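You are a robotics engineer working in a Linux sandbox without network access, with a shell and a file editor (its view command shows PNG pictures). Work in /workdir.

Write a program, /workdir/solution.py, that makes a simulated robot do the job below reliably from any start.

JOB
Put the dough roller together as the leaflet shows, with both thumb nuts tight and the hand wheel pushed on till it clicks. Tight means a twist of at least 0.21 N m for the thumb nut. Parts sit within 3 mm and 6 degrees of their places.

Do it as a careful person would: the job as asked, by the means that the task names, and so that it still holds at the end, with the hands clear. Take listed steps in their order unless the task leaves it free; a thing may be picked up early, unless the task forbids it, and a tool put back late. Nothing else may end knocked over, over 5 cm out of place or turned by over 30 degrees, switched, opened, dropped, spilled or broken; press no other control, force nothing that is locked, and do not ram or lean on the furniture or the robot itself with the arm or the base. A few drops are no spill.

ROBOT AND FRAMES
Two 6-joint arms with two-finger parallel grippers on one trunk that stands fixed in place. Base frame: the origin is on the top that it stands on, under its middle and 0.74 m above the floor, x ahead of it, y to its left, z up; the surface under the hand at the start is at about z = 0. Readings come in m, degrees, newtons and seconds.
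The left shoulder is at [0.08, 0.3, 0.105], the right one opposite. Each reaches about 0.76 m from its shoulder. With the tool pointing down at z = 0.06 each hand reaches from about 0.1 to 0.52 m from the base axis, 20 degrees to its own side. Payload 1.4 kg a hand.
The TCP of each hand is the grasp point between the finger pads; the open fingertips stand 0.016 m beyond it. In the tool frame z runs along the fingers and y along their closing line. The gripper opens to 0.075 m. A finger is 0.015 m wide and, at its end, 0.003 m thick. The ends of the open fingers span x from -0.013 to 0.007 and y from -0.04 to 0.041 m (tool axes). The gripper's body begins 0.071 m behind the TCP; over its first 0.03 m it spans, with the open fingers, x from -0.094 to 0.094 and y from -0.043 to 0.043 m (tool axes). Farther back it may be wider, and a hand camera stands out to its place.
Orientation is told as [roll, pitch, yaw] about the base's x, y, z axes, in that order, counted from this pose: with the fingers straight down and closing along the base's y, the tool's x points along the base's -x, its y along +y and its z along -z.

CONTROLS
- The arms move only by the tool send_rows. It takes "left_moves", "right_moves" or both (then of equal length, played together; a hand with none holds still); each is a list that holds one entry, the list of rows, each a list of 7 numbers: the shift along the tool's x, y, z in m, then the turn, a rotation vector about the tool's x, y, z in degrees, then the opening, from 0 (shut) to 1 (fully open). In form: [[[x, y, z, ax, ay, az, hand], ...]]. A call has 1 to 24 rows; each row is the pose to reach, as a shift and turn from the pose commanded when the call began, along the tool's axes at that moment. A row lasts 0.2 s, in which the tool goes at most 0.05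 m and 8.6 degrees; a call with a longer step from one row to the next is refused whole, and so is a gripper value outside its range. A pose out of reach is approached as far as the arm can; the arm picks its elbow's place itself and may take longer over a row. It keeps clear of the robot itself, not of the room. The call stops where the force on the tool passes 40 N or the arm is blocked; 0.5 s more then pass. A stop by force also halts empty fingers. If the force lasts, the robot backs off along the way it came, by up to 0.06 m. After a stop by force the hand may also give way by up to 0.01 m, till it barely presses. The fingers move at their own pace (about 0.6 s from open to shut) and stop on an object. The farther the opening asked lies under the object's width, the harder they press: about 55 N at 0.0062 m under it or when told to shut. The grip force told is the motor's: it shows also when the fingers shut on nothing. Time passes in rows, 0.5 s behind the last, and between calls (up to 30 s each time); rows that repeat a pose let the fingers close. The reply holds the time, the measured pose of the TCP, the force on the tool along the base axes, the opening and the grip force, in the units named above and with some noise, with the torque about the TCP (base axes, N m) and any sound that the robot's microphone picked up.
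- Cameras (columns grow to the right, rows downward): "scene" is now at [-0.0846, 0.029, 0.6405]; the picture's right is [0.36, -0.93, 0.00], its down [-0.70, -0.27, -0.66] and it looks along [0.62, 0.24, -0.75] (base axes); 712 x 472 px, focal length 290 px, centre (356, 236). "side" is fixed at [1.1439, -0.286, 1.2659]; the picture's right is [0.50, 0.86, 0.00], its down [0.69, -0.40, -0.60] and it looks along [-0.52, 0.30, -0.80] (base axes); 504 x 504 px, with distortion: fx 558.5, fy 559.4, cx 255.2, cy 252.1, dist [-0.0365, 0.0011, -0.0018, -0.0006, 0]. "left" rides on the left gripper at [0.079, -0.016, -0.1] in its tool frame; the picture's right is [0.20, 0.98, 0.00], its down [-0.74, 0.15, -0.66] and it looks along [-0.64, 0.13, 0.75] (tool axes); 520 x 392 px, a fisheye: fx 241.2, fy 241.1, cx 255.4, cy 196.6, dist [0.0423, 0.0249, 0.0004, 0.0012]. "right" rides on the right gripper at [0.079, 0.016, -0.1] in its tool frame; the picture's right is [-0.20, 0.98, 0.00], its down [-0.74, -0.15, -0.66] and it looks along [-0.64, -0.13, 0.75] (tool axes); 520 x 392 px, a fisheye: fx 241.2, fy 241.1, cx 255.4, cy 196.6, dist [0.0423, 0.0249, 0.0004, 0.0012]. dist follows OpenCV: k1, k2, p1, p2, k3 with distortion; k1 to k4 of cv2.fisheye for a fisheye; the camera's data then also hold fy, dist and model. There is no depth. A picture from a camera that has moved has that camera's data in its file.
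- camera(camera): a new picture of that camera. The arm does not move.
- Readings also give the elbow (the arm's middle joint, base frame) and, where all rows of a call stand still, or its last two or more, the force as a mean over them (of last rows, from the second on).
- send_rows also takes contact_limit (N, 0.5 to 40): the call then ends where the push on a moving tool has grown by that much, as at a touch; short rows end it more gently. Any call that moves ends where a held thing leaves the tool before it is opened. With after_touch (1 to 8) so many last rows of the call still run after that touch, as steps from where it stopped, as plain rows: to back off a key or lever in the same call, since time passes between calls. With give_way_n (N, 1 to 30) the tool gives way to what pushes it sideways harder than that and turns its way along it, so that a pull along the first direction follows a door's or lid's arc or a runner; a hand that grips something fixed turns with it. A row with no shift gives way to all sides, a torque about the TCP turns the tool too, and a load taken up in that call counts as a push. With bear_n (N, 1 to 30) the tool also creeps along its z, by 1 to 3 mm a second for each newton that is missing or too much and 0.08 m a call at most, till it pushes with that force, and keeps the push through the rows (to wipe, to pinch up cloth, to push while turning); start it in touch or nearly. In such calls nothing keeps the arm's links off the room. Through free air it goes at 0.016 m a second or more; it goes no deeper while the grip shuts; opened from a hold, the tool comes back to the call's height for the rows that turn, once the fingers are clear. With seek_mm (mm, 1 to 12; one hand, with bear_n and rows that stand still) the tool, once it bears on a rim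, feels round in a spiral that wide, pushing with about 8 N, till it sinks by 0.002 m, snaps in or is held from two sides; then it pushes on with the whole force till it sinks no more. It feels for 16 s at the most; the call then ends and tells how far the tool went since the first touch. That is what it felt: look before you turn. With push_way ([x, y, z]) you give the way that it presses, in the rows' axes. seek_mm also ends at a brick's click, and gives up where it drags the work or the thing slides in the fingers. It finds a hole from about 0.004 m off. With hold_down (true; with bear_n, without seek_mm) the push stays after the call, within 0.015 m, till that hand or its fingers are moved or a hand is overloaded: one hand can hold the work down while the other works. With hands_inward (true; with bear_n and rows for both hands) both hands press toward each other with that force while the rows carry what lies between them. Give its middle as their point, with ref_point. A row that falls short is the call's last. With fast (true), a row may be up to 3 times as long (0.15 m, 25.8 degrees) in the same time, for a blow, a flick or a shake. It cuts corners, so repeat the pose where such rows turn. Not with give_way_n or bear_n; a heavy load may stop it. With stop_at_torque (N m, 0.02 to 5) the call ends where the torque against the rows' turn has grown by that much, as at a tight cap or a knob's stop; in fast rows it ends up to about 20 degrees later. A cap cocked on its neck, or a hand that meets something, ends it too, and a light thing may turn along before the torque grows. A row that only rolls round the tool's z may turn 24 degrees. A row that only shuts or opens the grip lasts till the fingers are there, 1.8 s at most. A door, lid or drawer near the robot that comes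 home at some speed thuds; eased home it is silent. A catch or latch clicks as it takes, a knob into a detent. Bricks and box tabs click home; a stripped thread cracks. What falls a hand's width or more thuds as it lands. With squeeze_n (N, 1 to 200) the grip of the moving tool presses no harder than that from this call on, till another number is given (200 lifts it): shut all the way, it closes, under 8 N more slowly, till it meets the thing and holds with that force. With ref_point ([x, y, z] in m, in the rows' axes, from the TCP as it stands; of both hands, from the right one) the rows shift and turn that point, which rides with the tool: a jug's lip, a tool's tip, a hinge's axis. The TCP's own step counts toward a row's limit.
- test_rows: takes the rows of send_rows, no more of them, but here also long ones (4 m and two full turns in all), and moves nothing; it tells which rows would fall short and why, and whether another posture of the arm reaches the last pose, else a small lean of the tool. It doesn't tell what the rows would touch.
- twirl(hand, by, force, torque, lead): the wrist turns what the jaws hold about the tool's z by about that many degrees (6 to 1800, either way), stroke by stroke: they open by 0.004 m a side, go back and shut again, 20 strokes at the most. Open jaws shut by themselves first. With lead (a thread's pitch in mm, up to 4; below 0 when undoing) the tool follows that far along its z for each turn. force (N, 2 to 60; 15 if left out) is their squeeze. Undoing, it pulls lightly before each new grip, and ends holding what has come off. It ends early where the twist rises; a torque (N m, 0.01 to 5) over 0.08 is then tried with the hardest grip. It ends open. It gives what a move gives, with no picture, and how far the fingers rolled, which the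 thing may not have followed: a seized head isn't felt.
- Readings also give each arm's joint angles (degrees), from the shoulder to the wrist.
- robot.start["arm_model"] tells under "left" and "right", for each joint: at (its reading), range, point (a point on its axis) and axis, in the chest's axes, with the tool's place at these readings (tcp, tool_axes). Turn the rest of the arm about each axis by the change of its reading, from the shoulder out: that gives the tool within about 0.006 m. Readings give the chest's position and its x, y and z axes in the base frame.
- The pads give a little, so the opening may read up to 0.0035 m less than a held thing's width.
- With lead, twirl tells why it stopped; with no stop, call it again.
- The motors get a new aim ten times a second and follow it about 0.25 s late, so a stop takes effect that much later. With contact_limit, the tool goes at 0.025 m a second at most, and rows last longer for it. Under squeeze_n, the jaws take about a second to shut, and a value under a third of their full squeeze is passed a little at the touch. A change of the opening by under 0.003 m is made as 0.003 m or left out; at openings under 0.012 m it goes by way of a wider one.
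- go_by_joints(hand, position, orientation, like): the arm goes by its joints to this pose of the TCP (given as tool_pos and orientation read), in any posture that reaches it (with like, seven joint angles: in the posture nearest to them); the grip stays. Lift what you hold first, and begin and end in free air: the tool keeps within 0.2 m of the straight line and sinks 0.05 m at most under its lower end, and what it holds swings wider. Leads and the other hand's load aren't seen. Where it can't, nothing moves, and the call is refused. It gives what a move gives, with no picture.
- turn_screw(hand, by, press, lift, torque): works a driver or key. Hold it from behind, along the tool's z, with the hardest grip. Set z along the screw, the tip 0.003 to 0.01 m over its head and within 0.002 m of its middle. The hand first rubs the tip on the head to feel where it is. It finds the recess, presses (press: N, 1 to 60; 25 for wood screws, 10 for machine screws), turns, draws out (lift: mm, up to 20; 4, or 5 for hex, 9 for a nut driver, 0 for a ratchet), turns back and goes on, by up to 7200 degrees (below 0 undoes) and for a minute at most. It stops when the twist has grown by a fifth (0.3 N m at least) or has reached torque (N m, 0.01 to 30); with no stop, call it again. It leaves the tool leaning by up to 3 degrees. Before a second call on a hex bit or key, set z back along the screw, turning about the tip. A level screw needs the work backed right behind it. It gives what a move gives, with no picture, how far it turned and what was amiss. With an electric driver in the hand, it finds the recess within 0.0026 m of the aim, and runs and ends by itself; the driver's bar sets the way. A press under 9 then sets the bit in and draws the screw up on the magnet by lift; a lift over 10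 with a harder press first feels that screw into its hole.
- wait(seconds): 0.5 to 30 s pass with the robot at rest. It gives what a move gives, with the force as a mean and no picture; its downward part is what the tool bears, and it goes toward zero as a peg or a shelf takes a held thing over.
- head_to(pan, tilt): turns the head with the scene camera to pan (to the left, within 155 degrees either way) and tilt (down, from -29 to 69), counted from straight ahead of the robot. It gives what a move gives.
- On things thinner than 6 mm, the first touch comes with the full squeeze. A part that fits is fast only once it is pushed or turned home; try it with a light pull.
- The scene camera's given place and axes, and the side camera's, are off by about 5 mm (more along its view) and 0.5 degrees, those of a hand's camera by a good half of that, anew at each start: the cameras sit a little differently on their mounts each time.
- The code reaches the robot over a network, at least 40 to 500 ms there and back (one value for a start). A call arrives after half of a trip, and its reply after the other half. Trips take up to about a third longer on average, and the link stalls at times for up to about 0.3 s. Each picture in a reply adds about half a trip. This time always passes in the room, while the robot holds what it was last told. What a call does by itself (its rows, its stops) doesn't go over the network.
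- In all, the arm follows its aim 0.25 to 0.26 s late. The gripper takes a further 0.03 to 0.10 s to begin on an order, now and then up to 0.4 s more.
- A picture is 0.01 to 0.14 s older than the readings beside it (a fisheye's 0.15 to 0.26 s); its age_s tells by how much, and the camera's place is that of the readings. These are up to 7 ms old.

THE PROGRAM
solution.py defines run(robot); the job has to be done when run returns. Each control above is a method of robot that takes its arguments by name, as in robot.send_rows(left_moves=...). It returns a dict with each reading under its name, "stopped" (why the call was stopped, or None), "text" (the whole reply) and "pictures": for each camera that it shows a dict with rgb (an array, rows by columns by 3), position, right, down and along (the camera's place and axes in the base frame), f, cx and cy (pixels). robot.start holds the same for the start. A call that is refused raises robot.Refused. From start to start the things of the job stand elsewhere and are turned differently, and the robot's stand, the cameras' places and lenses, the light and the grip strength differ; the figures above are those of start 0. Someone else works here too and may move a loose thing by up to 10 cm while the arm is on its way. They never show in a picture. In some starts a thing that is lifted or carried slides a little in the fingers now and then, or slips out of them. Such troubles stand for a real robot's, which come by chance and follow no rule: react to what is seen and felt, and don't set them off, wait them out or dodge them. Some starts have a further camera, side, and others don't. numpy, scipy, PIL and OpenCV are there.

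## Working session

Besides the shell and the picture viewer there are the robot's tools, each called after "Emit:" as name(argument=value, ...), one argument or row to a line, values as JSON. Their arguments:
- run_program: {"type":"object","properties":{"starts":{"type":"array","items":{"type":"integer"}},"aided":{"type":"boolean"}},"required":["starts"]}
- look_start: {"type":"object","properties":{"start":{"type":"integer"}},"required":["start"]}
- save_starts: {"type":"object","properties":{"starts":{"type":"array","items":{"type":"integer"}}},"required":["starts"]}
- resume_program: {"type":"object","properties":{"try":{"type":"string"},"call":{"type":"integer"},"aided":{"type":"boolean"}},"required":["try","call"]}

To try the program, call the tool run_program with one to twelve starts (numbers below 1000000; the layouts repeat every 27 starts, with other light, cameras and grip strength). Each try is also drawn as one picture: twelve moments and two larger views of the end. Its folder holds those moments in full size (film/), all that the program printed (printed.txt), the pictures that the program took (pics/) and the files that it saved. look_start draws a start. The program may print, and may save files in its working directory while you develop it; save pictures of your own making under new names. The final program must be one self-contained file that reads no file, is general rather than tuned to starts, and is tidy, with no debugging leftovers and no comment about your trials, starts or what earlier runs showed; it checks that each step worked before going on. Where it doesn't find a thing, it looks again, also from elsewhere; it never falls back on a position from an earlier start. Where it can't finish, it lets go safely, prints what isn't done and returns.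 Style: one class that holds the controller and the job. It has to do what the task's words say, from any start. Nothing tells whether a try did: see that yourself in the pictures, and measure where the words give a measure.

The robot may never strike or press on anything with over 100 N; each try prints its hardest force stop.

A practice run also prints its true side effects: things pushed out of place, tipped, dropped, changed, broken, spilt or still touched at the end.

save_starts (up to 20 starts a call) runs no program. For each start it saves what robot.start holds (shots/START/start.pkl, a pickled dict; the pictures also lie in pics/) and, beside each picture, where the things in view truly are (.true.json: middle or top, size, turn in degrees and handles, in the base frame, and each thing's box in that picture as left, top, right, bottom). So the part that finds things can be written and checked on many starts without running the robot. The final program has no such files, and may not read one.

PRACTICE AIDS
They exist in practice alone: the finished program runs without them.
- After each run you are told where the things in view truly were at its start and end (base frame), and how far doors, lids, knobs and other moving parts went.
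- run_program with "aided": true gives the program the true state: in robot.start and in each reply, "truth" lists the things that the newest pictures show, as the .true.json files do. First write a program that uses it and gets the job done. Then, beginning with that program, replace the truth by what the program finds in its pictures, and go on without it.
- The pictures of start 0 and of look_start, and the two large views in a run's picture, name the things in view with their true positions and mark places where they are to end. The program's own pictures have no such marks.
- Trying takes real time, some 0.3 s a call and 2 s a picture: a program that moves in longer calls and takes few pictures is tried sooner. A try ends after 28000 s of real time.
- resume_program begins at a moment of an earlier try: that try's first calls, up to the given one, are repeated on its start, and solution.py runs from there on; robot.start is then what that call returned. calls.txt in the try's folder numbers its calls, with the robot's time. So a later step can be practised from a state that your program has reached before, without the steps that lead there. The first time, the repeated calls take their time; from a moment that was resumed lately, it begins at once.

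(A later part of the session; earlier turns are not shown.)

```bash
cd /workdir && cat src/d_vision.py src/e_hand.py
```

```text
# ---------------------------------------------------------------- pictures

def ramp(value, zero, one):
    return np.clip((value - zero) / (one - zero), 0, 1)


def view_of(picture):
    """A picture made ready for fitting: its lens, its colours, and where it is usable."""
    rgb = picture["rgb"].astype(np.float32)
    axes = np.array([picture["right"], picture["down"], picture["along"]], float).T
    view = Record(pose=pose(rot(rotvec(axes)), picture["position"]), fisheye=picture.get("model") == "fisheye",
                  focal=np.array([picture["f"], picture.get("fy", picture["f"])]),
                  centre=np.array([picture["cx"], picture["cy"]]), dist=picture.get("dist"), rgb=picture["rgb"],
                  sees=lambda P: P[:, 2] > 0.02)
    view.colour = cv2.GaussianBlur(rgb @ np.float32([[1 / 3, 1.2, 0.5], [1 / 3, -1.2, 0.5], [1 / 3, 0, -1]]), (0, 0), 0.6)
    view.free = np.zeros(rgb.shape[:2], np.uint8)
    view.free[2:-2, 2:-2] = 1
    if view.fisheye:
        view.free[norm(np.indices(rgb.shape[:2]).T - view.centre[::-1], axis=-1).T > 285] = 0
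    view.whole = view.free.copy()
    return view


def tints_of(view):
    """For each tint, how much each pixel looks like it rather than like the wooden table."""
    rgb, usable = view.rgb.astype(np.float32), view.free > 0
    r, g, b = np.moveaxis(np.log(cv2.GaussianBlur(rgb, (0, 0), 0.8) + 25), -1, 0)
    light, red, yellow = (r + g + b) / 3, 1.6 * (r - g), 1.2 * ((r + g) / 2 - b)
    grey = usable & (np.abs(red) < 0.22) & (np.abs(yellow) < 0.25) & (light > 4.0)
    if grey.sum() > 500:
        red, yellow = red - np.percentile(red[grey], 20), yellow - np.percentile(yellow[grey], 15)
    wood = np.float32(usable & (light > 4.3) & (red > 0.15) & (red < 0.75) & (yellow > 0.17) & (yellow < 1.6 * red) & (yellow > 0.8 * red))
    wide = [cv2.GaussianBlur(cv2.resize(wood * a, None, fx=0.25, fy=0.25, interpolation=cv2.INTER_AREA), (0, 0), 5)
            + 0.01 * np.median(a[wood > 0] if wood.any() else a) for a in (light, red, yellow, 1 + 0 * light)]
    table = [cv2.resize(a / wide[3], rgb.shape[1::-1]) for a in wide[:3]]
    light, hue = light - table[0], (red + yellow) / np.maximum(table[1] + table[2], 0.3)
    tints = np.zeros((6,) + rgb.shape[:2], np.float32)
    tints[WHITE] = ramp(hue, 0.65, 0.35) * ramp(yellow, -0.25, -0.15) * ramp(light, -0.2, 0.1)
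    tints[RED] = ramp(red - table[1], 0.1, 0.35) * ramp(red - yellow, 0.05, 0.2)
    tints[BLUE] = ramp(yellow, -0.05, -0.2)
    tints[BLACK] = ramp(hue + 0.5 * np.minimum(light + 0.2, 0), 0.7, 0.4) * ramp(yellow, -0.25, -0.1) * ramp(light, 0.15, -0.15)
    shine = ramp(light, 0.08, 0.22) * ramp(hue + light, 0.55, 0.8)
    tints[BRASS] = np.maximum(ramp(yellow - table[2], 0.12, 0.3), shine) * ramp(hue, 0.15, 0.35) * ramp(red - yellow, 0.3, 0.15)
    return tints


def project(view, P):
    """Pixels of points in the camera's frame."""
    if not view.fisheye:
        return P[..., :2] / np.maximum(P[..., 2:], 1e-3) * view.focal + view.centre
    off = np.hypot(P[..., 0], P[..., 1]) + 1e-12
    angle = np.minimum(np.arctan2(off, P[..., 2]), 1.4)
    bent = angle * np.polyval([*view.dist[::-1], 1], angle * angle)
    return P[..., :2] * (bent / off)[..., None] * view.focal + view.centre


def sample(image, pixels):
    flat = pixels.astype(np.float32).reshape(len(pixels), -1, 2)
    return cv2.remap(image, flat, None, cv2.INTER_LINEAR).reshape(pixels.shape[:-1] + image.shape[2:])


def read(view, T, P):
    """The colours along a band of points on a thing at T (base frame), its mean tints, and whether all of it is seen."""
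    pixels = project(view, apply(inv(view.pose) @ T, P))
    return Record(colour=sample(view.colour, pixels).mean(1), tints=[sample(t, pixels).mean() for t in view.tints],
                  seen=sample(view.free, pixels).min() > 0)


def finger_lines(side, width):
    return (FINGERS + np.array([[Y], [-Y]]) * width / 2) * [1, side, 1]


def hide(view, P, border=2):
    """Marks the picture as unusable within the hull of these points (camera frame)."""
    hull = cv2.convexHull(np.int32(np.clip(project(view, P), -5000, 5000).round()))
    cv2.fillPoly(view.free, [hull], 0)
    cv2.polylines(view.free, [hull], True, 0, 2 * border)


def hide_hand(view, side, width, mount):
    share = np.linspace(0, 1, 5)[:, None, None]
    body = np.array([[8, -62, -68], [8, 0, -68], [8, 62, -68], [8, 62, -110], [8, -62, -110]]) / 1e3
    roots = [line[0] + np.array([[6, 0, 0], [-90, 0, 0], [6, -line[0, 1] * 1e3, 0], [-90, -line[0, 1] * 1e3, 0]]) / 1e3
             for line in finger_lines(side, width)]
    for corners in (*finger_lines(side, width), body, *roots):
        hide(view, apply(inv(mount), (corners * share + np.roll(corners, 1, 0) * (1 - share)).reshape(-1, 3)))


def hide_balls(view, balls):
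    """Marks the picture as unusable behind these balls (base frame)."""
    P = apply(inv(view.pose), balls[:, :3])
    for pixel, depth, radius in zip(project(view, P), P[:, 2], balls[:, 3]):
        if depth > 0.1 and norm(pixel) < 3000:
            cv2.circle(view.free, tuple(map(int, pixel)), int(1.15 * view.focal[0] * radius / depth + 4), 0, -1)


def past_fingers(P, eye, width):
    """Which points (tool frame) the hand's camera sees beside or before the fingers."""
    seen = P[:, 2] > -0.06
    for axis, level in ((0, 0.007), (1, width / 2), (1, -width / 2)):
        share = (level - eye[axis]) / (P[:, axis] - eye[axis] + 1e-12)
        x, y, z = (eye + share[:, None] * (P - eye)).T * 1e3
        thick = np.interp(-z, [-15, 12, 50], [3, 8, 24])
        inside = (z < 16) & (x < 7.5) & (x > np.interp(-z, [-16, 2, 33, 68], [-6, -22, -48, -82]))
        inside &= (np.abs(y) > 500 * width - 0.8) & (np.abs(y) < 500 * width + thick + 1)
        seen &= ~(inside & (share > 0) & (share < 1.004))
    return seen


def finger_edges(side, width):
    """Points on the fingers' outlines: place, tangent and weight, as edges_in gives them."""
    P, tangent = [], []
    for line, (k, count) in product(finger_lines(side, width), ((0, 5), (1, 20), (2, 10), (4, 14), (5, 10))):
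        P.append(line[k] + np.linspace(0.1, 0.9, count)[:, None] * (line[k + 1] - line[k]))
        tangent.append(np.tile(0.002 * unit(line[k + 1] - line[k]), (count, 1)))
    return np.vstack(P), np.vstack(tangent), np.ones(sum(map(len, P)))


def find_mount(view, side, width):
    """Where the hand's camera sits in the tool frame, from the fingers that it sees."""
    nominal = inv(np.diag([1, side, 1, 1]) @ MOUNT @ np.diag([side, 1, 1, 1]))
    edges = P, tangent, _ = finger_edges(side, width)
    pixels = project(view, apply(nominal, P))
    normals = unit(project(view, apply(nominal, P + 0.01 * tangent)) - pixels)[:, ::-1] * [1, -1]
    middles = pixels.reshape(2, -1, 2).mean(1).repeat(len(P) // 2, 0)
    normals *= np.sign(((pixels - middles) * normals).sum(1))[:, None]
    shifts = np.array(list(product(np.arange(-0.012, 0.0121, 0.0015), repeat=3)))
    pixels = project(view, apply(nominal, P + shifts[:, None]))
    light = np.log(cv2.GaussianBlur(view.colour[..., 0], (0, 0), 1.0) + 15)
    contrast = np.clip(sample(light, pixels + 2 * normals) - sample(light, pixels - 2 * normals), -0.3, 0.3).mean(1)
    found = align(view, edges, nominal @ shift(shifts[contrast.argmax()]), nominal, variance(3, 3, 3, 0.2, 0.2, 0.2), (3, 2, 2, 1.5))
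    return inv(found.pose), found.quality


def edges_in(view, shape, T, others=()):
    """The visible edge points of a shape at pose T; `others` are (shape, pose) that may hide them. Camera frame."""
    index, P, _ = seen_edges(shape, inv(T)[:3, 3])
    rays = apply(T, P)
    keep = np.flatnonzero((sample(view.free, project(view, rays)) > 0) & view.sees(rays)) if len(P) else index
    for other, where in others:
        back = inv(where)
        keep = keep[ray_hits(other, back[:3, 3], rays[keep] @ back[:3, :3].T).min(1) > 0.997]
    return P[keep], shape.tangent[index[keep]] * shape.step, shape.weight[index[keep]]


def match(view, pixels, normals, reach):
    """The offset along each normal to the likeliest edge in the picture, and how clear that edge is."""
    step = 0.5 if reach < 4 else 1.0
    across = np.arange(-reach - 1.5 * step - 0.5, reach + 1.5 * step + 0.51, step)
    along = np.multiply.outer([-1.0, 0, 1], normals[:, ::-1] * [1, -1]).swapaxes(0, 1)
    strip = sample(view.colour, pixels[:, None, None] + across[:, None, None] * normals[:, None, None] + along[:, None]).mean(2)
    k = round(1 / step)
    slope = norm(strip[:, k:] - strip[:, :-k], axis=-1) / (strip[..., 0].mean(1, keepdims=True) + 25)
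    across = (across[k:] + across[:-k]) / 2
    peak = (slope[:, 1:-1] >= slope[:, 2:]) & (slope[:, 1:-1] > slope[:, :-2])
    best = (peak * np.sqrt(np.minimum(slope[:, 1:-1], 0.2)) * np.exp(-(across[1:-1] / reach) ** 2)).argmax(1) + 1
    rows = np.arange(len(best))
    a, b, c = (slope[rows, best + k] for k in (-1, 0, 1))
    offset = across[best] + step * np.clip(0.5 * (a - c) / (a - 2 * b + c - 1e-9), -0.5, 0.5)
    return offset, ramp(b, 0.015, 0.075) * peak[rows, best - 1] * (sample(view.free, pixels + offset[:, None] * normals) > 0)


def align(view, edges, T, prior, spread, reaches):
    """Moves pose T till the edge points lie on the picture's edges. `spread` is the prior's covariance.

    A seventh unknown lets the outline swell by a fraction of a pixel, as blur makes it do."""
    P, tangent, weight = edges
    if len(P) < 8:
        return Record(pose=T, quality=0.0, support=0.0, information=np.zeros((6, 6)))
    stiffness = np.eye(7) / 0.2 ** 2
    stiffness[:6, :6] = np.linalg.inv(spread)
    for reach in reaches:
        Q = apply(T, P)
        pixels = project(view, Q)
        run = (project(view, Q + 0.01 * tangent @ T[:3, :3].T) - pixels) * 100
        normals = unit(run)[:, ::-1] * [1, -1]
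        offset, clear = match(view, pixels, normals, reach)
        share = weight * np.minimum(1, norm(run, axis=1) / 2)
        slope = np.stack([((project(view, Q + 1e-5 * e) - pixels) * normals).sum(1) * 1e5 for e in T[:3, :3].T], 1)
        swell = (slope * (P - P.mean(0))).sum(1)
        J = np.column_stack([slope, np.cross(P, slope), unit(swell) * np.sqrt(len(P))])
        back, d = np.r_[gap(np.eye(4), inv(T) @ prior), 0], np.zeros(7)
        for scale in (0.6, 0.6, 0.25, 0.25, 0.25):
            trust = share * clear / (1 + ((offset - J @ d) / max(0.5, reach * scale)) ** 2) ** 2
            H = (J.T * trust) @ J
            d = np.linalg.solve(H + stiffness, J.T @ (trust * offset) + stiffness @ back)
        T = T @ twist(d[:6])
    support = (share * clear * (np.abs(offset - J @ d) < 0.8)).sum()
    return Record(pose=T, quality=support / share.sum(), support=support,
                  information=H[:6, :6] - np.outer(H[6, :6], H[6, :6]) / (H[6, 6] + stiffness[6, 6]))


def fit(view, shape, T, spread, others=(), prior=None, wide=False):
    prior = T if prior is None else prior
    for reaches in [(14, 10, 7)] * wide + [(4, 3, 3), (2, 2, 1.5)]:
        found = align(view, edges_in(view, shape, T, others), T, prior, spread, reaches)
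        T = found.pose
    return found


def agreement(view, shape, poses, depth):
    """For each pose (camera frame), how well the colours change across the shape's outline."""
    eyes = inv(poses)[:, :3, 3] - shape.centre
    _, first, group = np.unique(np.round(np.column_stack([4 * unit(eyes), 2 * np.log2(norm(eyes, axis=1))])),
                                axis=0, return_index=True, return_inverse=True)
    marks = np.float32([outline(shape, eye + shape.centre) for eye in eyes[first]])[group]
    poses, stack, score, usable = np.float32(poses), view.tints.reshape(6, -1), 0, True
    height, width = view.free.shape
    for way in (-1, 1):
        pixels = project(view, apply(poses, marks[..., :3] + way * depth * marks[..., 3:6]))
        cell = np.int32(np.clip(pixels[..., 1] + 0.5, 0, height - 1)) * width + np.int32(np.clip(pixels[..., 0] + 0.5, 0, width - 1))
        score, usable = score - way * stack[marks[..., 6].astype(int), cell], usable & (view.free.ravel()[cell] > 0)
    return (score * usable).sum(1) / np.maximum(usable.sum(1), 0.6 * usable.shape[1])


def climb(view, shape, poses, spread, rounds=5, count=300):
    """A random search round these poses (camera frame), narrowing as it goes. Gives the best and its score."""
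    random, root = np.random.default_rng(0), np.linalg.cholesky(spread + 1e-14 * np.eye(6))
    pixel = norm(apply(poses[0], shape.centre)) / view.focal[0]
    reach = np.sqrt(np.diag(spread)[:3].max() + np.diag(spread)[3:].max() * shape.extent.max() ** 2 / 2)
    for k in range(rounds):
        steps = random.normal(size=(count, 6)) @ root.T * 0.55 ** k
        poses = np.concatenate([poses, poses[np.arange(count) % len(poses)] @ pose(rot(steps[:, 3:]), steps[:, :3])])
        score = agreement(view, shape, poses, float(np.clip(reach * 0.55 ** k / 2, 1.5 * pixel, 0.008)))
        poses = poses[np.argsort(-score)[:8]]
    return poses[0], score.max()


def variance(*sigma):
    """A pose's covariance from its spread: three lengths in mm, three angles in degrees."""
    return np.diag(np.r_[np.array(sigma[:3]) / 1e3, rad(sigma[3:])] ** 2)


def spot(view, kind, centre, radius, count, allowed=None):
    """Looks for things of a kind that stand on the table round `centre`. Gives fits in the base frame, best first."""
    shape, rest, eye = SHAPES[kind], RESTS[kind], inv(view.pose)
    size = norm(shape.extent[:2])
    step = float(np.clip(size / 6, 0.005, 0.012))
    grid = np.array(list(product(np.arange(-radius, radius + step, step), repeat=2))) + centre[:2]
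    main = max(shape.solids, key=lambda s: (s.tint != PLAIN) * s.half.prod() * (norm(s.mid[:2]) < 0.02))
    grid = np.column_stack([grid, 0 * grid[:, 0] + apply(rest, main.mid)[2]])
    pixels = project(view, apply(eye, grid)).reshape(round(len(grid) ** 0.5), -1, 2)
    likely = np.where(sample(view.free, pixels) > 0, sample(view.tints[main.tint], pixels), size > 0.15).ravel() > 0.3
    grid = grid[likely | (kind in ("leaflet", "frame"))]
    grid = grid[allowed(grid)] if allowed and len(grid) else grid
    if not len(grid):
        return []
    period = PERIODS.get(kind, 2 * np.pi)
    yaws = np.arange(-period / 2, period / 2, min(1.6 * step / size, 0.5))
    pick = np.random.default_rng(0).permutation(len(grid) * len(yaws))[:30000]
    spots = np.column_stack([grid[pick // len(yaws), :2], yaws[pick % len(yaws)]])
    poses = eye @ planar(*spots.T) @ rest
    score = np.concatenate([agreement(view, shape, poses[k:k + 3000], min(0.8 * step, 0.008)) for k in range(0, len(poses), 3000)])
    turn = np.degrees(yaws[1] - yaws[0]) if len(yaws) > 1 else 0.1
    level = np.kron(np.eye(2), rest[:3, :3].T)
    found = []
    while len(found) < count and score.max() > 0.15:
        close = norm(spots[:, :2] - spots[score.argmax(), :2], axis=1) < max(0.03, 0.35 * size)
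        tries, left = [], np.where(close, score, -1)
        while len(tries) < 3 and left.max() > 0.65 * score.max():
            best = left.argmax()
            T, colour = climb(view, shape, poses[best:best + 1], level @ variance(*[step * 1e3] * 2, 1.5, 0, 0, turn) @ level.T, 4, 150)
            tries.append(fit(view, shape, T, level @ variance(5, 5, 2, 0.5, 0.5, 8) @ level.T))
            tries[-1].colour = colour
            left[np.abs(wrap(spots[:, 2] - spots[best, 2], period)) < 0.6] = -1
        found.append(max(tries, key=lambda f: f.quality + 2 * f.colour))
        found[-1].pose = view.pose @ found[-1].pose
        score[close] = -1
    return sorted(found, key=lambda f: -f.quality - f.colour)


# ---------------------------------------------------------------- the hand's bulk, and ways to hold things

def hand_balls(side, width):
    """Rows of place (tool frame) and radius that fill the hand."""
    rows = [(x, y, -85.5, 14.5) for x, y in product(np.linspace(-80, -7, 6), np.linspace(-29, 29, 5))]
    for t in np.linspace(0, 1, 9):
        rows += [(-89 + 91 * t, y, -76, 5) for y in (-38, 38)] + [(x, -38 + 76 * t, -76, 5) for x in (-89, 2)]
    rows += [(-44, 0, z, 30) for z in (-120, -145)] + [(89, -18 * side, -112, 20)] + [(x, 0, -135, 14) for x in (0, 30, 60)]
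    for z, r in ((13.5, 2), (9, 2), (4.5, 2.2), (0, 2.4), (-6, 3), (-13, 3.8), (-22, 5.5), (-33, 8), (-46, 11), (-60, 12)):
        far = np.interp(-z, [-15.3, 2, 33, 58], [-6, -23, -58, -94])
        rows += [(x, s * (500 * width + r), z, r) for x in np.linspace(7 - r, far + r, 6) for s in (-1, 1)]
    return np.array(rows) / 1e3


def link_balls(points):
    """Balls along the arm's links, from the points on its joints' axes."""
    balls = []
    for first, radius, count in ((1, 0.045, 7), (2, 0.04, 8), (3, 0.04, 3)):
        share = np.linspace(0, 1, count)[:, None]
        P = points[..., first, None, :] * (1 - share) + points[..., first + 1, None, :] * share
        balls.append(np.concatenate([P, 0 * P[..., :1] + radius], -1))
    return np.concatenate(balls, -2)


def room_for(P, radius, obstacles, enough=0.03):
    """The least distance of each set of balls from the obstacles, which are (shape, pose)."""
    radius, flat = np.broadcast_to(radius, P.shape[:-1]).ravel(), P.reshape(-1, 3).T.copy()
    room = np.full(len(radius), enough)
    for shape, T in obstacles:
        middle, half = apply(T, shape.centre), np.abs(T[:3, :3]) @ shape.extent + enough
        near = np.flatnonzero(flat[2] - radius < middle[2] + half[2])
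        for k in (0, 1):
            near = near[np.abs(flat[k, near] - middle[k]) - radius[near] < half[k]]
        if len(near):
            room[near] = np.minimum(room[near], distance(shape, apply(inv(T), flat[:, near].T)) - radius[near])
    return room.reshape(P.shape[:-1]).min(-1)


TIP = np.array([0.001, 0, 0.012])


def holds(points, headings, leans, best_lean, tilts=(0,), tip=TIP):
    """Tool poses in a part's frame with the fingertips at these points (mm), and how awkward each is."""
    rows = np.array([(*p, h, lean, t) for p, h, lean, t in product(points, headings, leans, tilts)])
    R = Rotation.from_euler("ZXY", rows[:, [3, 5, 4]] * [1, 1, -1], degrees=True).as_matrix() @ DOWN
    return pose(R, rows[:, :3] / 1e3 - R @ tip), ((rows[:, 4] - best_lean) / 50) ** 2 + (rows[:, 5] / 40) ** 2


def turned(axis, degrees):
    return pose(rot(np.outer(rad(degrees), axis)))


def handling(grasps, width, entry, turns, fall=0.0, way=Z, mass=0.0, turn_cost=0.0, above=None, tolerance=(0.6, 0.6, 2.5, 2, 2, 1.5)):
    """How a kind of part is held (`width`) and where it begins to engage (`entry`, along `way` from its seat).

    `turns` are the ways round in which it may go in, and `fall` is how far it may slide home by itself."""
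    return Record(grasps=grasps[0], cost=grasps[1], width=width / 1e3, entry=entry / 1e3, turns=turns, fall=fall / 1e3,
                  way=way, mass=mass, above=(above or entry + 28) / 1e3, tolerance=variance(*tolerance), turn_cost=turn_cost + np.zeros(len(turns)))


LEANS, HALF_TURN = range(-40, 56, 5), turned(Z, [0, 180])
LOWER_AXIS = SLOT_FLOOR + BRASS_HEIGHT
UPPER_AXIS = LOWER_AXIS + BLUE_HEIGHT
ROLLER = dict(grasps=holds([(0, 0, 0)], (-90, 90), LEANS, -15, range(-30, 31, 10), 0 * TIP), width=44, entry=9, mass=0.68,
              turns=turned(Y, range(-40, 41, 10)), turn_cost=(np.arange(-40, 41, 10) / 35) ** 2, tolerance=(0.8, 0.8, 2.5, 0.7, 6, 0.5))
HANDLING = {
    "bearing": handling(holds([(0, 0, 11)], (0, 180), LEANS, 10), 25.4, POST_TOP - SLOT_FLOOR, HALF_TURN, 45, mass=0.08),
    "block": handling(holds([(0, 0, 30)], (0, 180), LEANS, 10), 25.4, POST_TOP - LOWER_AXIS, HALF_TURN, 20, mass=0.04),
    "cap": handling(holds([(0, 0, 16)], (0, 180), LEANS, 10), 25.4, POST_TOP - UPPER_AXIS, HALF_TURN, 15, mass=0.08),
    "drive roller": handling(above=POST_TOP - LOWER_AXIS + 20, **ROLLER),
    "upper roller": handling(above=POST_TOP - UPPER_AXIS + 25, **ROLLER),
    "bridge": handling(holds([(0, 0, 11)], (-90, 90), LEANS, -15), 22, STUD_TOP - POST_TOP,
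                       (turned(Y, [0, -4, -8, -12])[:, None] @ HALF_TURN).reshape(-1, 4, 4), 8,
                       mass=0.2, turn_cost=np.repeat([0, 0.6, 1.2, 2.0], 2), tolerance=(0.4, 0.4, 2, 0.7, 2, 0.2)),
    "nut": handling(holds([(0, 0, 7.5)], range(0, 360, 20), range(0, 56, 5), 20), 32, STUD_TOP - POST_TOP - BRIDGE_PLATE,
                    turned(Z, range(0, 360, 20))),
    "plate": handling(holds([(0, 0, 7)], (-90, 90), LEANS, -15), 55, REST_PIN_TOP - REST_TOP, HALF_TURN, 5),
    "wheel": handling(holds([(-29, 0, 5)], (0,), range(10, 61, 5), 25), 16, 18, turned(Y, range(-30, 31, 10)), way=-Y),
}

# Look-alikes are sought together, and large things first.
ROLLERS = ("drive roller", "upper roller")
FAMILIES = [ROLLERS, ("wheel",), ("plate",), ("bridge",), ("block",), ("bearing", "cap"), ("nut",)]

# The leaflet's steps: a kind of part, and its seats in the frame.
STEPS = [(kind, [shift(np.array(seat) / 1e3) for seat in seats]) for kind, seats in (
    ("bearing", [(0, s * CHEEK, SLOT_FLOOR) for s in (1, -1)]),
    ("drive roller", [(0, 0, LOWER_AXIS)]),
    ("block", [(0, s * CHEEK, LOWER_AXIS) for s in (1, -1)]),
    ("upper roller", [(0, 0, UPPER_AXIS)]),
    ("cap", [(0, s * CHEEK, UPPER_AXIS) for s in (1, -1)]),
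    ("bridge", [(0, 0, POST_TOP)]),
    ("nut", [(STUD, s * CHEEK, POST_TOP + BRIDGE_PLATE) for s in (1, -1)]),
    ("plate", [(s * PLATE_X, 0, REST_TOP) for s in (1, -1)]),
    ("wheel", [(0, -145.5, LOWER_AXIS)]))]
```

```bash
cd /workdir && cat src/f_control.py
```

```text
# ---------------------------------------------------------------- the controller and the job

PLAY = rad([0.5, 1.1, 1.0, 1.2, 1.1, 0.8])          # how far a joint's aim must lead before friction lets it go
SCATTER = rad([0.15, 0.2, 0.3, 0.15, 0.1, 0.1])     # how exactly a joint then stops
STIFFNESS = np.array([80.0, 80, 80, 10, 10, 10])    # N m per radian
UNMODELLED = np.diag(np.r_[rad([0.2] * 6), 0, 0] ** 2)
LIFT = np.array([0.0, -1, 0, 0, 0, 0])
TOUCH, MARGIN = 0.0015, 0.025


class Trouble(Exception):
    """Something that the job can't get past."""


class Assembler:
    def __init__(self, robot):
        self.robot = robot
        self.arms = [Record(name=name, side=side, held=None, opening=FULL_OPENING, lead=np.array([-PLAY, PLAY]),
                            error=np.zeros(8), doubt=np.diag(np.r_[rad([1.5, 1.2, 1.2, 3.5, 2, 2]), 0.006, 0.006] ** 2))
                     for name, side in (("left", 1), ("right", -1))]
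        self.things, self.fitted, self.fixtures, self.mistaken = [], [], [], []
        self.frame = None
        self.take(robot.start)

    # ------------------------------------------------------------ where the arms are
    # A posture holds the joints as the motors read them. `error` is what the cameras show them to be off by.

    def take(self, reply):
        self.reply = reply
        for arm in self.arms:
            R = Rotation.from_euler("xyz", reply[arm.name + "_orientation"], degrees=True).as_matrix() @ DOWN
            arm.q, arm.width = inverse(arm.side, pose(R, reply[arm.name + "_tool_pos"])), reply[arm.name + "_width"]
            if np.isnan(arm.q).any():
                angles = np.delete(reply[arm.name + "_joint angles"], 2) - 90 * np.eye(6)[4]
                arm.q = rad(angles) * [-arm.side, 1, 1, 1, arm.side, -arm.side]

    def tool(self, arm, q=None):
        return shift([*arm.error[6:], 0]) @ forward(arm.side, (arm.q if q is None else q) + arm.error[:6])[0]

    def posture(self, arm, T):
        return inverse(arm.side, shift([*-arm.error[6:], 0]) @ T) - arm.error[:6]

    def motion(self, arm, point, q=None):
        """How each joint moves and turns a point that rides with the tool."""
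        return jacobian(arm.side, (arm.q if q is None else q) + arm.error[:6], point - [*arm.error[6:], 0])

    def balls(self, arm, q, width):
        T, points, _ = forward(arm.side, q + arm.error[:6])
        hand = hand_balls(arm.side, width)
        P = apply(T, hand[:, :3])
        hand = np.concatenate([P, np.broadcast_to(hand[:, 3:], P.shape[:-1] + (1,))], -1)
        return np.concatenate([hand, link_balls(points)], -2) + [*arm.error[6:], 0, 0]

    def obstacles(self, without=None):
        return self.fixtures + [(SHAPES[t.kind], t.pose) for t in self.things + self.fitted
                                if t is not without and not any(t is arm.held for arm in self.arms)]

    def room(self, arm, q, width, without=None, floor=-0.01):
        """For each posture, how far the arm and what it holds stay from everything else."""
        balls = self.balls(arm, q, width)
        if arm.held and arm.held is not without:
            P = SHAPES[arm.held.kind].P
            P = apply(self.tool(arm, q) @ arm.held.grip, P[::len(P) // 250 + 1])
            balls = np.concatenate([balls, np.concatenate([P, 0 * P[..., :1]], -1)], -2)
        height = (balls[..., 2] - balls[..., 3]).min(-1) - floor
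        return np.minimum(height, room_for(balls[..., :3], balls[..., 3], self.obstacles(without)))

    # ------------------------------------------------------------ moving

    def bend(self, arm, q, force, point):
        """How far the aim must lie beyond a posture for this force at a point."""
        return np.asarray(force) @ self.motion(arm, point, q)[:3] / STIFFNESS

    def sag(self, arm, q):
        if not arm.held:
            return 0 * q
        return self.bend(arm, q, 9.8 * HANDLING[arm.held.kind].mass * Z, (self.tool(arm, q) @ arm.held.grip)[:3, 3])

    def rest(self, arm, q):
        """The aim at which no joint wants to leave a posture."""
        return q + arm.lead.mean(0) + self.sag(arm, q)

    def anchor(self, arm):
        """Sets the aim anew where the arm stands, since rows count from the aim."""
        arm.aim = np.clip(self.rest(arm, arm.q), LOW + 0.01, HIGH - 0.01)
        T = forward(arm.side, arm.aim)[0]
        self.take(self.robot.go_by_joints(
            hand=arm.name, position=T[:3, 3].tolist(), like=list(self.reply[arm.name + "_joint angles"]),
            orientation=Rotation.from_matrix(T[:3, :3] @ DOWN).as_euler("xyz", degrees=True).tolist()))

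    def play(self, arm, aims, pace=1.0, **options):
        """Leads the arm's aim through these joint angles. False if something stopped it."""
        rows = [arm.aim]
        for aim in np.clip(aims, LOW + 0.002, HIGH - 0.002):
            T = forward(arm.side, np.linspace(rows[-1], aim, 9))[0]
            steps = gap(T[:-1], T[1:])
            count = 8 * max(norm(steps[:, :3], axis=1).max() / 0.045, norm(steps[:, 3:], axis=1).max() / rad(7.2),
                            np.abs(aim - rows[-1]).max() / rad(80)) / pace
            rows += list(np.linspace(rows[-1], aim, int(count) + 2)[1:])
        for first in range(1, len(rows), 24):
            part = np.array(rows[first - 1:first + 24])
            T = forward(arm.side, part)[0]
            steps = gap(np.eye(4), inv(T[0]) @ T[1:])
            moves = np.column_stack([steps[:, :3], np.degrees(steps[:, 3:]), [arm.opening / FULL_OPENING] * len(steps)])
            self.take(self.robot.send_rows(**{arm.name + "_moves": [moves.tolist()]}, **options))
            arm.aim = part[-1]
            if self.reply["stopped"] or "out of reach" in self.reply["text"]:
                self.anchor(arm)
                return False
        return True

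    def follow(self, arm, path, pace=1.0, pause=0, push=0.0, free=True):
        """Goes through postures, leading each joint by its play, and relaxes at the end."""
        aims, last, way = [], arm.q, np.zeros(6)
        for q in path:
            before, way = way, np.where(np.abs(q - last) > rad(0.03), np.sign(q - last), 0)
            lead = arm.lead.mean(0) + way * (arm.lead[1] - arm.lead[0]) / 2
            if (way != before).any():
                aims.append(last + lead + self.sag(arm, last))
            aims += [q + lead + self.sag(arm, q)] * (1 + pause)
            last, run = q, np.abs(q - last)
        aims += [aims[-1] + push] * (3 - pause) + [self.rest(arm, last)]
        arrived = self.play(arm, aims, pace)
        if arrived and free:
            miss = np.clip(last - arm.q, -0.025, 0.025) * (run > rad(0.6)) * (0.2 if run.max() < rad(25) else 0.07)
            arm.lead += miss * [1 + (way < 0), 1 + (way > 0)]
        return arrived

    def glide(self, arm, T, pace=0.5, **options):
        """Takes the tool straight to a pose."""
        start = self.tool(arm)
        path = self.posture(arm, between(start, T, int(norm(T[:3, 3] - start[:3, 3]) / 0.02) + 1))
        if np.isnan(path[-1]).any():
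            return False
        return self.follow(arm, path[~np.isnan(path).any(1)], pace, **options)

    def trim(self, arm, T, point, tolerance, tries=3):
        """Brings the tool to a pose with as few joints as will do. `point` (tool frame) is what has to be right.

        Friction allows no small steps, so a joint takes a run-up for them. True if the tool had to be moved."""
        scale = 1 / np.sqrt(np.diag(tolerance))
        for done in range(tries):
            here = self.tool(arm) @ shift(point)
            miss = gap(here, T @ shift(point)) * scale
            J, options = self.motion(arm, here[:3, 3]) * scale[:, None], []
            for used in np.array(list(product((False, True), repeat=6))):
                change = np.zeros(6)
                change[used] = np.linalg.solve(J[:, used].T @ J[:, used] + 400 * np.eye(used.sum()), J[:, used].T @ miss)
                change = np.clip(arm.q + change, LOW + 0.02, HIGH - 0.02) * used - arm.q * used
                options.append((norm(miss - J @ change) ** 2 + norm(J * SCATTER * used) ** 2 + 0.5 * used.any(), change))
            change = min(options, key=lambda option: option[0])[1]
            if np.abs(miss).max() < 1 or not change.any():
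                return done > 0
            run_up = -np.sign(change) * rad(0.8) * (np.abs(change) < rad(0.7))
            self.follow(arm, [arm.q + run_up] * int(run_up.any()) + [arm.q + change], pause=1)
        return True

    def route(self, arm, goal):
        """Postures that lead to the goal clear of everything: straight, over the top, or by a detour."""
        start, random = arm.q, np.random.default_rng(0)
        ends = self.room(arm, np.array([start, goal]), arm.opening, floor=0.04)

        def shortfall(path):
            q = np.vstack([np.linspace(a, b, int(np.abs(b - a).max() / 0.025) + 2) for a, b in zip([start] + path, path)])
            P = self.tool(arm, q)[:, :3, 3]
            gone = np.r_[0, np.cumsum(norm(np.diff(P, axis=0), axis=1))]
            need = np.minimum(MARGIN, np.minimum(ends[0] + 0.15 * gone, ends[1] + 0.15 * (gone[-1] - gone)) - 0.002)
            return (need - self.room(arm, q, arm.opening, floor=0.04)).max()

        def routes():
            yield [goal]
            for a, b in sorted(product(range(5), repeat=2), key=sum)[1:]:
                yield [start + rad(10) * a * LIFT] * (a > 0) + [goal + rad(10) * b * LIFT] * (b > 0) + [goal]
            for _ in range(150):
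                via = [q + random.uniform(5, 35) * rad(LIFT + random.normal(size=6) * [0.3, 0, 0.5, 0.7, 0.5, 0.7]) for q in (start, goal)]
                yield [np.clip(q, LOW + 0.05, HIGH - 0.05) for q in via] + [goal]

        best = (np.inf, None)
        for count, path in enumerate(routes()):
            best = min(best, (shortfall(path), path), key=lambda option: option[0])
            if best[0] <= (0.003 if count > 24 else 0):
                break
        return best[1]

    def travel(self, arm, goal):
        """Goes to a posture, with the other arm out of the way."""
        other = self.arms[arm is self.arms[0]]
        if other.q[0] * other.side < 1.2 or self.tool(other)[2, 3] < 0.18:
            self.follow(other, self.route(other, self.parked(other)), pause=1)
        if np.abs(arm.q - goal).max() > 0.04:
            self.follow(arm, self.route(arm, goal), pause=1)

    def parked(self, arm, heading=75):
        return rad([heading * arm.side, -15, 95, 82, 0, 0])

    def set_fingers(self, arm, opening):
        arm.opening = min(opening, FULL_OPENING)
        self.play(arm, [arm.aim] * 2)

    def relax(self, arm):
        self.play(arm, [self.rest(arm, arm.q)])

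    def rise(self, arm, height, way=Z):
        """Moves the tool straight up, or as nearly so as the joints allow."""
        if not self.glide(arm, shift(height * way) @ self.tool(arm)) or self.reply["stopped"]:
            self.follow(arm, [arm.q + LIFT * height / 0.4], 0.5)

    # ------------------------------------------------------------ looking

    def look(self, arm):
        return self.hand_view(arm, self.robot.camera(camera=arm.name)["pictures"][arm.name])

    def hand_view(self, arm, picture):
        view = view_of(picture)
        hide_hand(view, arm.side, arm.width, arm.mount)
        view.pose, view.tints = self.tool(arm) @ arm.mount, tints_of(view)
        return view

    def look_round(self, pan, tilt):
        self.take(self.robot.head_to(pan=pan, tilt=tilt))
        return self.robot.camera(camera="scene")["pictures"]["scene"]

    def scene_view(self, picture):
        view = view_of(picture)
        for arm in self.arms:
            hide_balls(view, self.balls(arm, arm.q, arm.width))
        view.tints = tints_of(view)
        return view

    def screens(self, arm, view, without):
        """What may hide a thing in this view, in the camera's frame."""
        eye = inv(view.pose)
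        screens = [(shape, eye @ T) for shape, T in self.obstacles() if T is not without and shape is not SHAPES["leaflet"]]
        return screens + ([(SHAPES[arm.held.kind], inv(arm.mount) @ arm.held.grip)] if arm and arm.held else [])

    def sight(self, arm, view, shape, T, doubt):
        """Fits a thing that stands at about T, and learns from it how far the arm's readings are off."""
        H = -np.kron(np.eye(2), T[:3, :3].T) @ np.column_stack([self.motion(arm, T[:3, 3]), np.eye(6)[:, :2]])
        spread = H @ (arm.doubt + UNMODELLED) @ H.T + doubt
        expected, others = inv(view.pose) @ T, self.screens(arm, view, T)
        found = fit(view, shape, expected, spread, others)
        if found.quality < 0.85:
            found = max(found, fit(view, shape, climb(view, shape, expected[None], 2 * spread)[0], spread, others, expected),
                        key=lambda f: f.quality)
        d = gap(np.eye(4), inv(expected) @ found.pose)
        found.surprise = d @ np.linalg.solve(spread, d)
        if found.quality < 0.55 or found.support < 25 or found.surprise > 40:
            return None
        gain = arm.doubt @ H.T @ np.linalg.inv(spread)
        arm.error = arm.error + gain @ d
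        arm.doubt = arm.doubt - gain @ (spread - np.linalg.inv(found.information + np.linalg.inv(spread))) @ gain.T + 0.02 * UNMODELLED
        view.pose = self.tool(arm) @ arm.mount
        return view.pose @ found.pose

    def sight_frame(self, arm, view):
        seen = self.sight(arm, view, SHAPES["frame"], self.frame, variance(0.5, 0.5, 0.3, 0.05, 0.05, 0.1))
        if seen is not None:
            arm.frame = seen
        return seen is not None

    def sight_held(self, arm, view):
        """Finds how the held part sits in the fingers."""
        thing, eye = arm.held, inv(arm.mount)
        shape, expected = SHAPES[thing.kind], eye @ thing.grip
        close = Record(**vars(view) | {"free": view.whole, "sees": lambda P: past_fingers(apply(arm.mount, P), arm.mount[:3, 3], arm.width)})
        others = [(other, inv(view.pose) @ T) for other, T in self.obstacles()]
        back = inv(thing.grip)
        carry = np.kron(np.eye(2), back[:3, :3])
        carry[:3, 3:] = np.cross(back[:3, 3], back[:3, :3].T).T
        spread = carry @ variance(2, 1, 2, 1.5, 4, 1.5) @ carry.T
        found = fit(close, shape, expected, spread, others)
        if found.quality < 0.8:
            found = max(found, fit(close, shape, expected, spread, others, wide=True),
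                        fit(close, shape, climb(view, shape, expected[None], 6 * spread)[0], spread, others), key=lambda f: f.quality)
        if found.quality > 0.55:
            thing.grip = arm.mount @ found.pose
        return found.quality > 0.55
```

```bash
cd /workdir && cat src/g_job.py
```

```text
    # ------------------------------------------------------------ finding the parts

    def open_table(self, P):
        """Which places may hold a loose part."""
        free = (np.abs(apply(inv(self.frame), P)[:, :2]) > [0.104, 0.14]).any(1) & (norm(P[:, :2], axis=1) > 0.07)
        reach = np.min([norm((P - arm_base(arm.side))[:, :2], axis=1) for arm in self.arms], 0)
        for shape, T in self.fixtures:
            if shape is SHAPES["leaflet"]:
                free &= (apply(inv(T), P)[:, 0] < 0) | (np.abs(apply(inv(T), P)[:, 1]) > 0.212)
        return free & (reach > 0.07) & (reach < 0.8)

    def forget(self, thing):
        self.things = [t for t in self.things if t is not thing]

    def missing(self, family):
        return sum(len(seats) for kind, seats in STEPS if kind in family) - sum(t.kind in family for t in self.things + self.fitted)

    def identify(self, view, family, T):
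        """Which of two look-alikes stands at a pose, and which way round. The kind is None if the view doesn't tell."""
        if len(family) == 1:
            return family[0], T
        across = np.linspace(-1, 1, 21)[:, None, None]
        if family == ROLLERS:
            gear = 0.021 * (np.sin(across) * X + np.cos(across) * Z) + 0.1385 * Y
            ends = [read(view, T @ turn, gear) for turn in HALF_TURN]
            dark = [end.tints[BLACK] - end.colour[:, 0].mean() / 200 if end.seen else -0.3 for end in ends]
            if abs(dark[0] - dark[1]) < 0.15:
                return None, T
            T = T @ HALF_TURN[np.argmax(dark)]
            line = read(view, T, 0.013 * across * X + np.outer([-0.144, -0.148, -0.152], Y))
        else:
            line = read(view, T, 0.0095 * across * X + np.outer([-0.004, 0, 0.004], Y) + 0.02 * Z)
        striped = norm(np.ptp(line.colour, axis=0)) > 0.25 * (line.colour[:, 0].mean() + 25)
        wanted = [kind for kind in family if self.missing([kind]) > 0]
        return family[1 - striped] if line.seen else wanted[0] if len(wanted) == 1 else None, T

    def survey(self, view, centre=(0.3, 0.1), radius=0.7):
        """Adds the loose parts that this view shows and that aren't known yet."""
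        for shape, T in self.fixtures[:1]:
            for solid in shape.solids[1:]:
                hide(view, apply(inv(view.pose) @ T, solid.mid + solid.half * list(product((-1, 1), repeat=3))), 1)
        for family in FAMILIES:
            if self.missing(family) <= 0:
                continue
            for found in spot(view, family[0], np.array(centre), radius, len(family) * 2 + 2, self.open_table):
                P = apply(found.pose, SHAPES[family[0]].P[::10])
                taken = room_for(P[None], 0.0, self.obstacles())[0] < 0.002
                known = any(kind in family and norm(place - found.pose[:3, 3]) < 0.02 for kind, place in self.mistaken)
                if self.missing(family) > 0 and not taken and not known and found.quality > 0.65 and found.colour > 0.5:
                    kind, T = self.identify(view, family, found.pose)
                    if kind:
                        self.things.append(Record(kind=kind, pose=T))

    def search(self, kinds):
        """Looks about, with the head and then with the hands, till all loose parts of these kinds are known."""
        left, right = self.arms
        for pan, heading in ((15, 145), (-35, 145), (35, -80)):
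            if self.missing(kinds) > 0:
                self.travel(right, rad([-130, 20, 62, 80, 0, 0]))
                self.travel(left, rad([heading, 45, 25, 80, 0, 0]))
                self.survey(self.scene_view(self.look_round(pan, 55)))
        for arm, heading in ((left, -40), (right, 20), (left, 45), (right, 65), (left, -85), (left, 0), (left, 85), (right, -10)):
            if not any(t.kind in kinds for t in self.things):
                self.travel(arm, self.parked(arm, heading * arm.side))
                self.survey(self.look(arm))
        if not any(t.kind in kinds for t in self.things):
            raise Trouble(f"no {kinds[0]} was found")

    def confirm(self, arm, view, thing):
        """Finds a loose part anew from close by; it may have been moved, or mistaken."""
        family = next(f for f in FAMILIES if thing.kind in f)
        shape, level = SHAPES[thing.kind], np.kron(np.eye(2), thing.pose[:3, :3].T)
        doubt = level @ variance(7, 7, 0.7, 0.3, 0.3, 5) @ level.T
        seen = self.sight(arm, view, shape, thing.pose, doubt)
        if seen is None:
            self.forget(thing)
            return False
        thing.pose = seen
        if family != ROLLERS:
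            self.forget(thing)
            thing.kind = self.identify(view, family, seen)[0] or thing.kind
            self.things.append(thing)
        return True

    # ------------------------------------------------------------ planning

    def ease(self, arm, tools):
        """How well each tool pose suits the joints: 0 at best, and -inf if it can't be reached."""
        q = self.posture(arm, tools)
        slack = np.nan_to_num(np.minimum(q - LOW, HIGH - q).min(-1), nan=-1)
        return np.where(slack > rad(2), -ramp(slack, rad(10), rad(2)) ** 2, -np.inf)

    def merit(self, arm, tools, width, thing):
        """The same, with the room round the hand."""
        merit = self.ease(arm, tools)
        able = np.isfinite(merit)
        if able.any():
            room = self.room(arm, self.posture(arm, tools[able]), width, thing)
            merit[able] += np.where(room > TOUCH, -2 * ramp(room, 0.01, TOUCH) ** 2, -np.inf)
        return merit

    def taking(self, arm, thing, T):
        """The merit of each grasp of a part that stands at T."""
        how = HANDLING[thing.kind]
        return sum(self.merit(arm, shift(rise * Z) @ T @ how.grasps, min(how.width + 0.02, FULL_OPENING), thing) for rise in (0, 0.05)) / 2

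    def release(self, arm, thing, seats, grasps):
        """How far short of its seat a part has to be let go with these grasps, and the merit of that."""
        how = HANDLING[thing.kind]
        falls = np.arange(0, how.fall + 1e-6, 0.003)
        merit = np.array([self.merit(arm, self.frame @ shift(fall * how.way) @ seats @ grasps, how.width + 0.005, thing) - 25 * fall
                          for fall in falls])
        return falls[merit.argmax(0)], merit.max(0)

    def giving(self, arm, thing, seat):
        """For each grasp, the best way round to put the part in, and its merit."""
        how = HANDLING[thing.kind]
        seats = seat @ how.turns
        above = self.frame @ shift((how.above - 0.01) * how.way) @ seats[:, None] @ how.grasps
        merit = self.ease(arm, above) - how.turn_cost[:, None]
        turn, grasp = np.nonzero(merit >= np.maximum(np.sort(merit, 0)[-min(4, len(seats))], -99))
        merit[:] = -np.inf
        if len(turn):
            merit[turn, grasp] = (self.merit(arm, above[turn, grasp], how.width, thing) - how.turn_cost[turn]
                                  + self.release(arm, thing, seats[turn], how.grasps[grasp])[1])
        return seats[merit.argmax(0)], merit.max(0) - how.cost

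    def plan(self, thing, gives):
        """The best way to take a part: straight to its seat, or first to a place on the table where it can be."""
        how = HANDLING[thing.kind]
        takes = [self.taking(arm, thing, thing.pose) for arm in self.arms]
        direct = np.array([take + give for take, (_, give) in zip(takes, gives)])
        k, grasp = np.unravel_index(direct.argmax(), direct.shape)
        best = Record(merit=direct.max(), arm=self.arms[k], thing=thing, grasp=how.grasps[grasp], seat=gives[k][0][grasp], stop=None)
        if best.merit > max(give.max() for _, give in gives) - 1.5 or thing.kind not in ("bearing", "block", "cap", "nut", "plate", "bridge"):
            return best
        spots = np.array(list(product(np.arange(0.12, 0.5, 0.04), np.arange(-0.3, 0.7, 0.04), np.arange(0, np.pi, np.pi / 8))))
        stops = planar(*spots[self.open_table(spots * [1, 1, 0])].T)
        P = SHAPES[thing.kind].P
        room = room_for(apply(stops, P[::len(P) // 40]), 0.0, self.obstacles(thing), 0.04)
        stops, room = stops[room > 0.025], room[room > 0.025]

        def rated(merits):
            return np.array([[self.ease(arm, stops @ how.grasps[n]) + merit[n] for n in np.argsort(-merit)[:12]]
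                             for arm, merit in zip(self.arms, merits)]).max((0, 1))

        firsts, seconds = [take - how.cost / 4 for take in takes], [give for _, give in gives]
        rough = rated(firsts) + rated(seconds) + 20 * room - norm(stops[:, :3, 3] - self.frame[:3, 3] + 0.15 * X, axis=1)
        for stop in stops[np.argsort(-rough)[:12 * np.isfinite(rough).any()]]:
            there = np.array([self.taking(arm, thing, stop) for arm in self.arms])
            first = there + firsts
            merit = first.max() + (there + seconds).max() - 1.5
            if merit > best.merit + 0.1:
                k, grasp = np.unravel_index(first.argmax(), first.shape)
                best = Record(merit=merit, arm=self.arms[k], thing=thing, grasp=how.grasps[grasp], seat=None, stop=stop)
        return best
```

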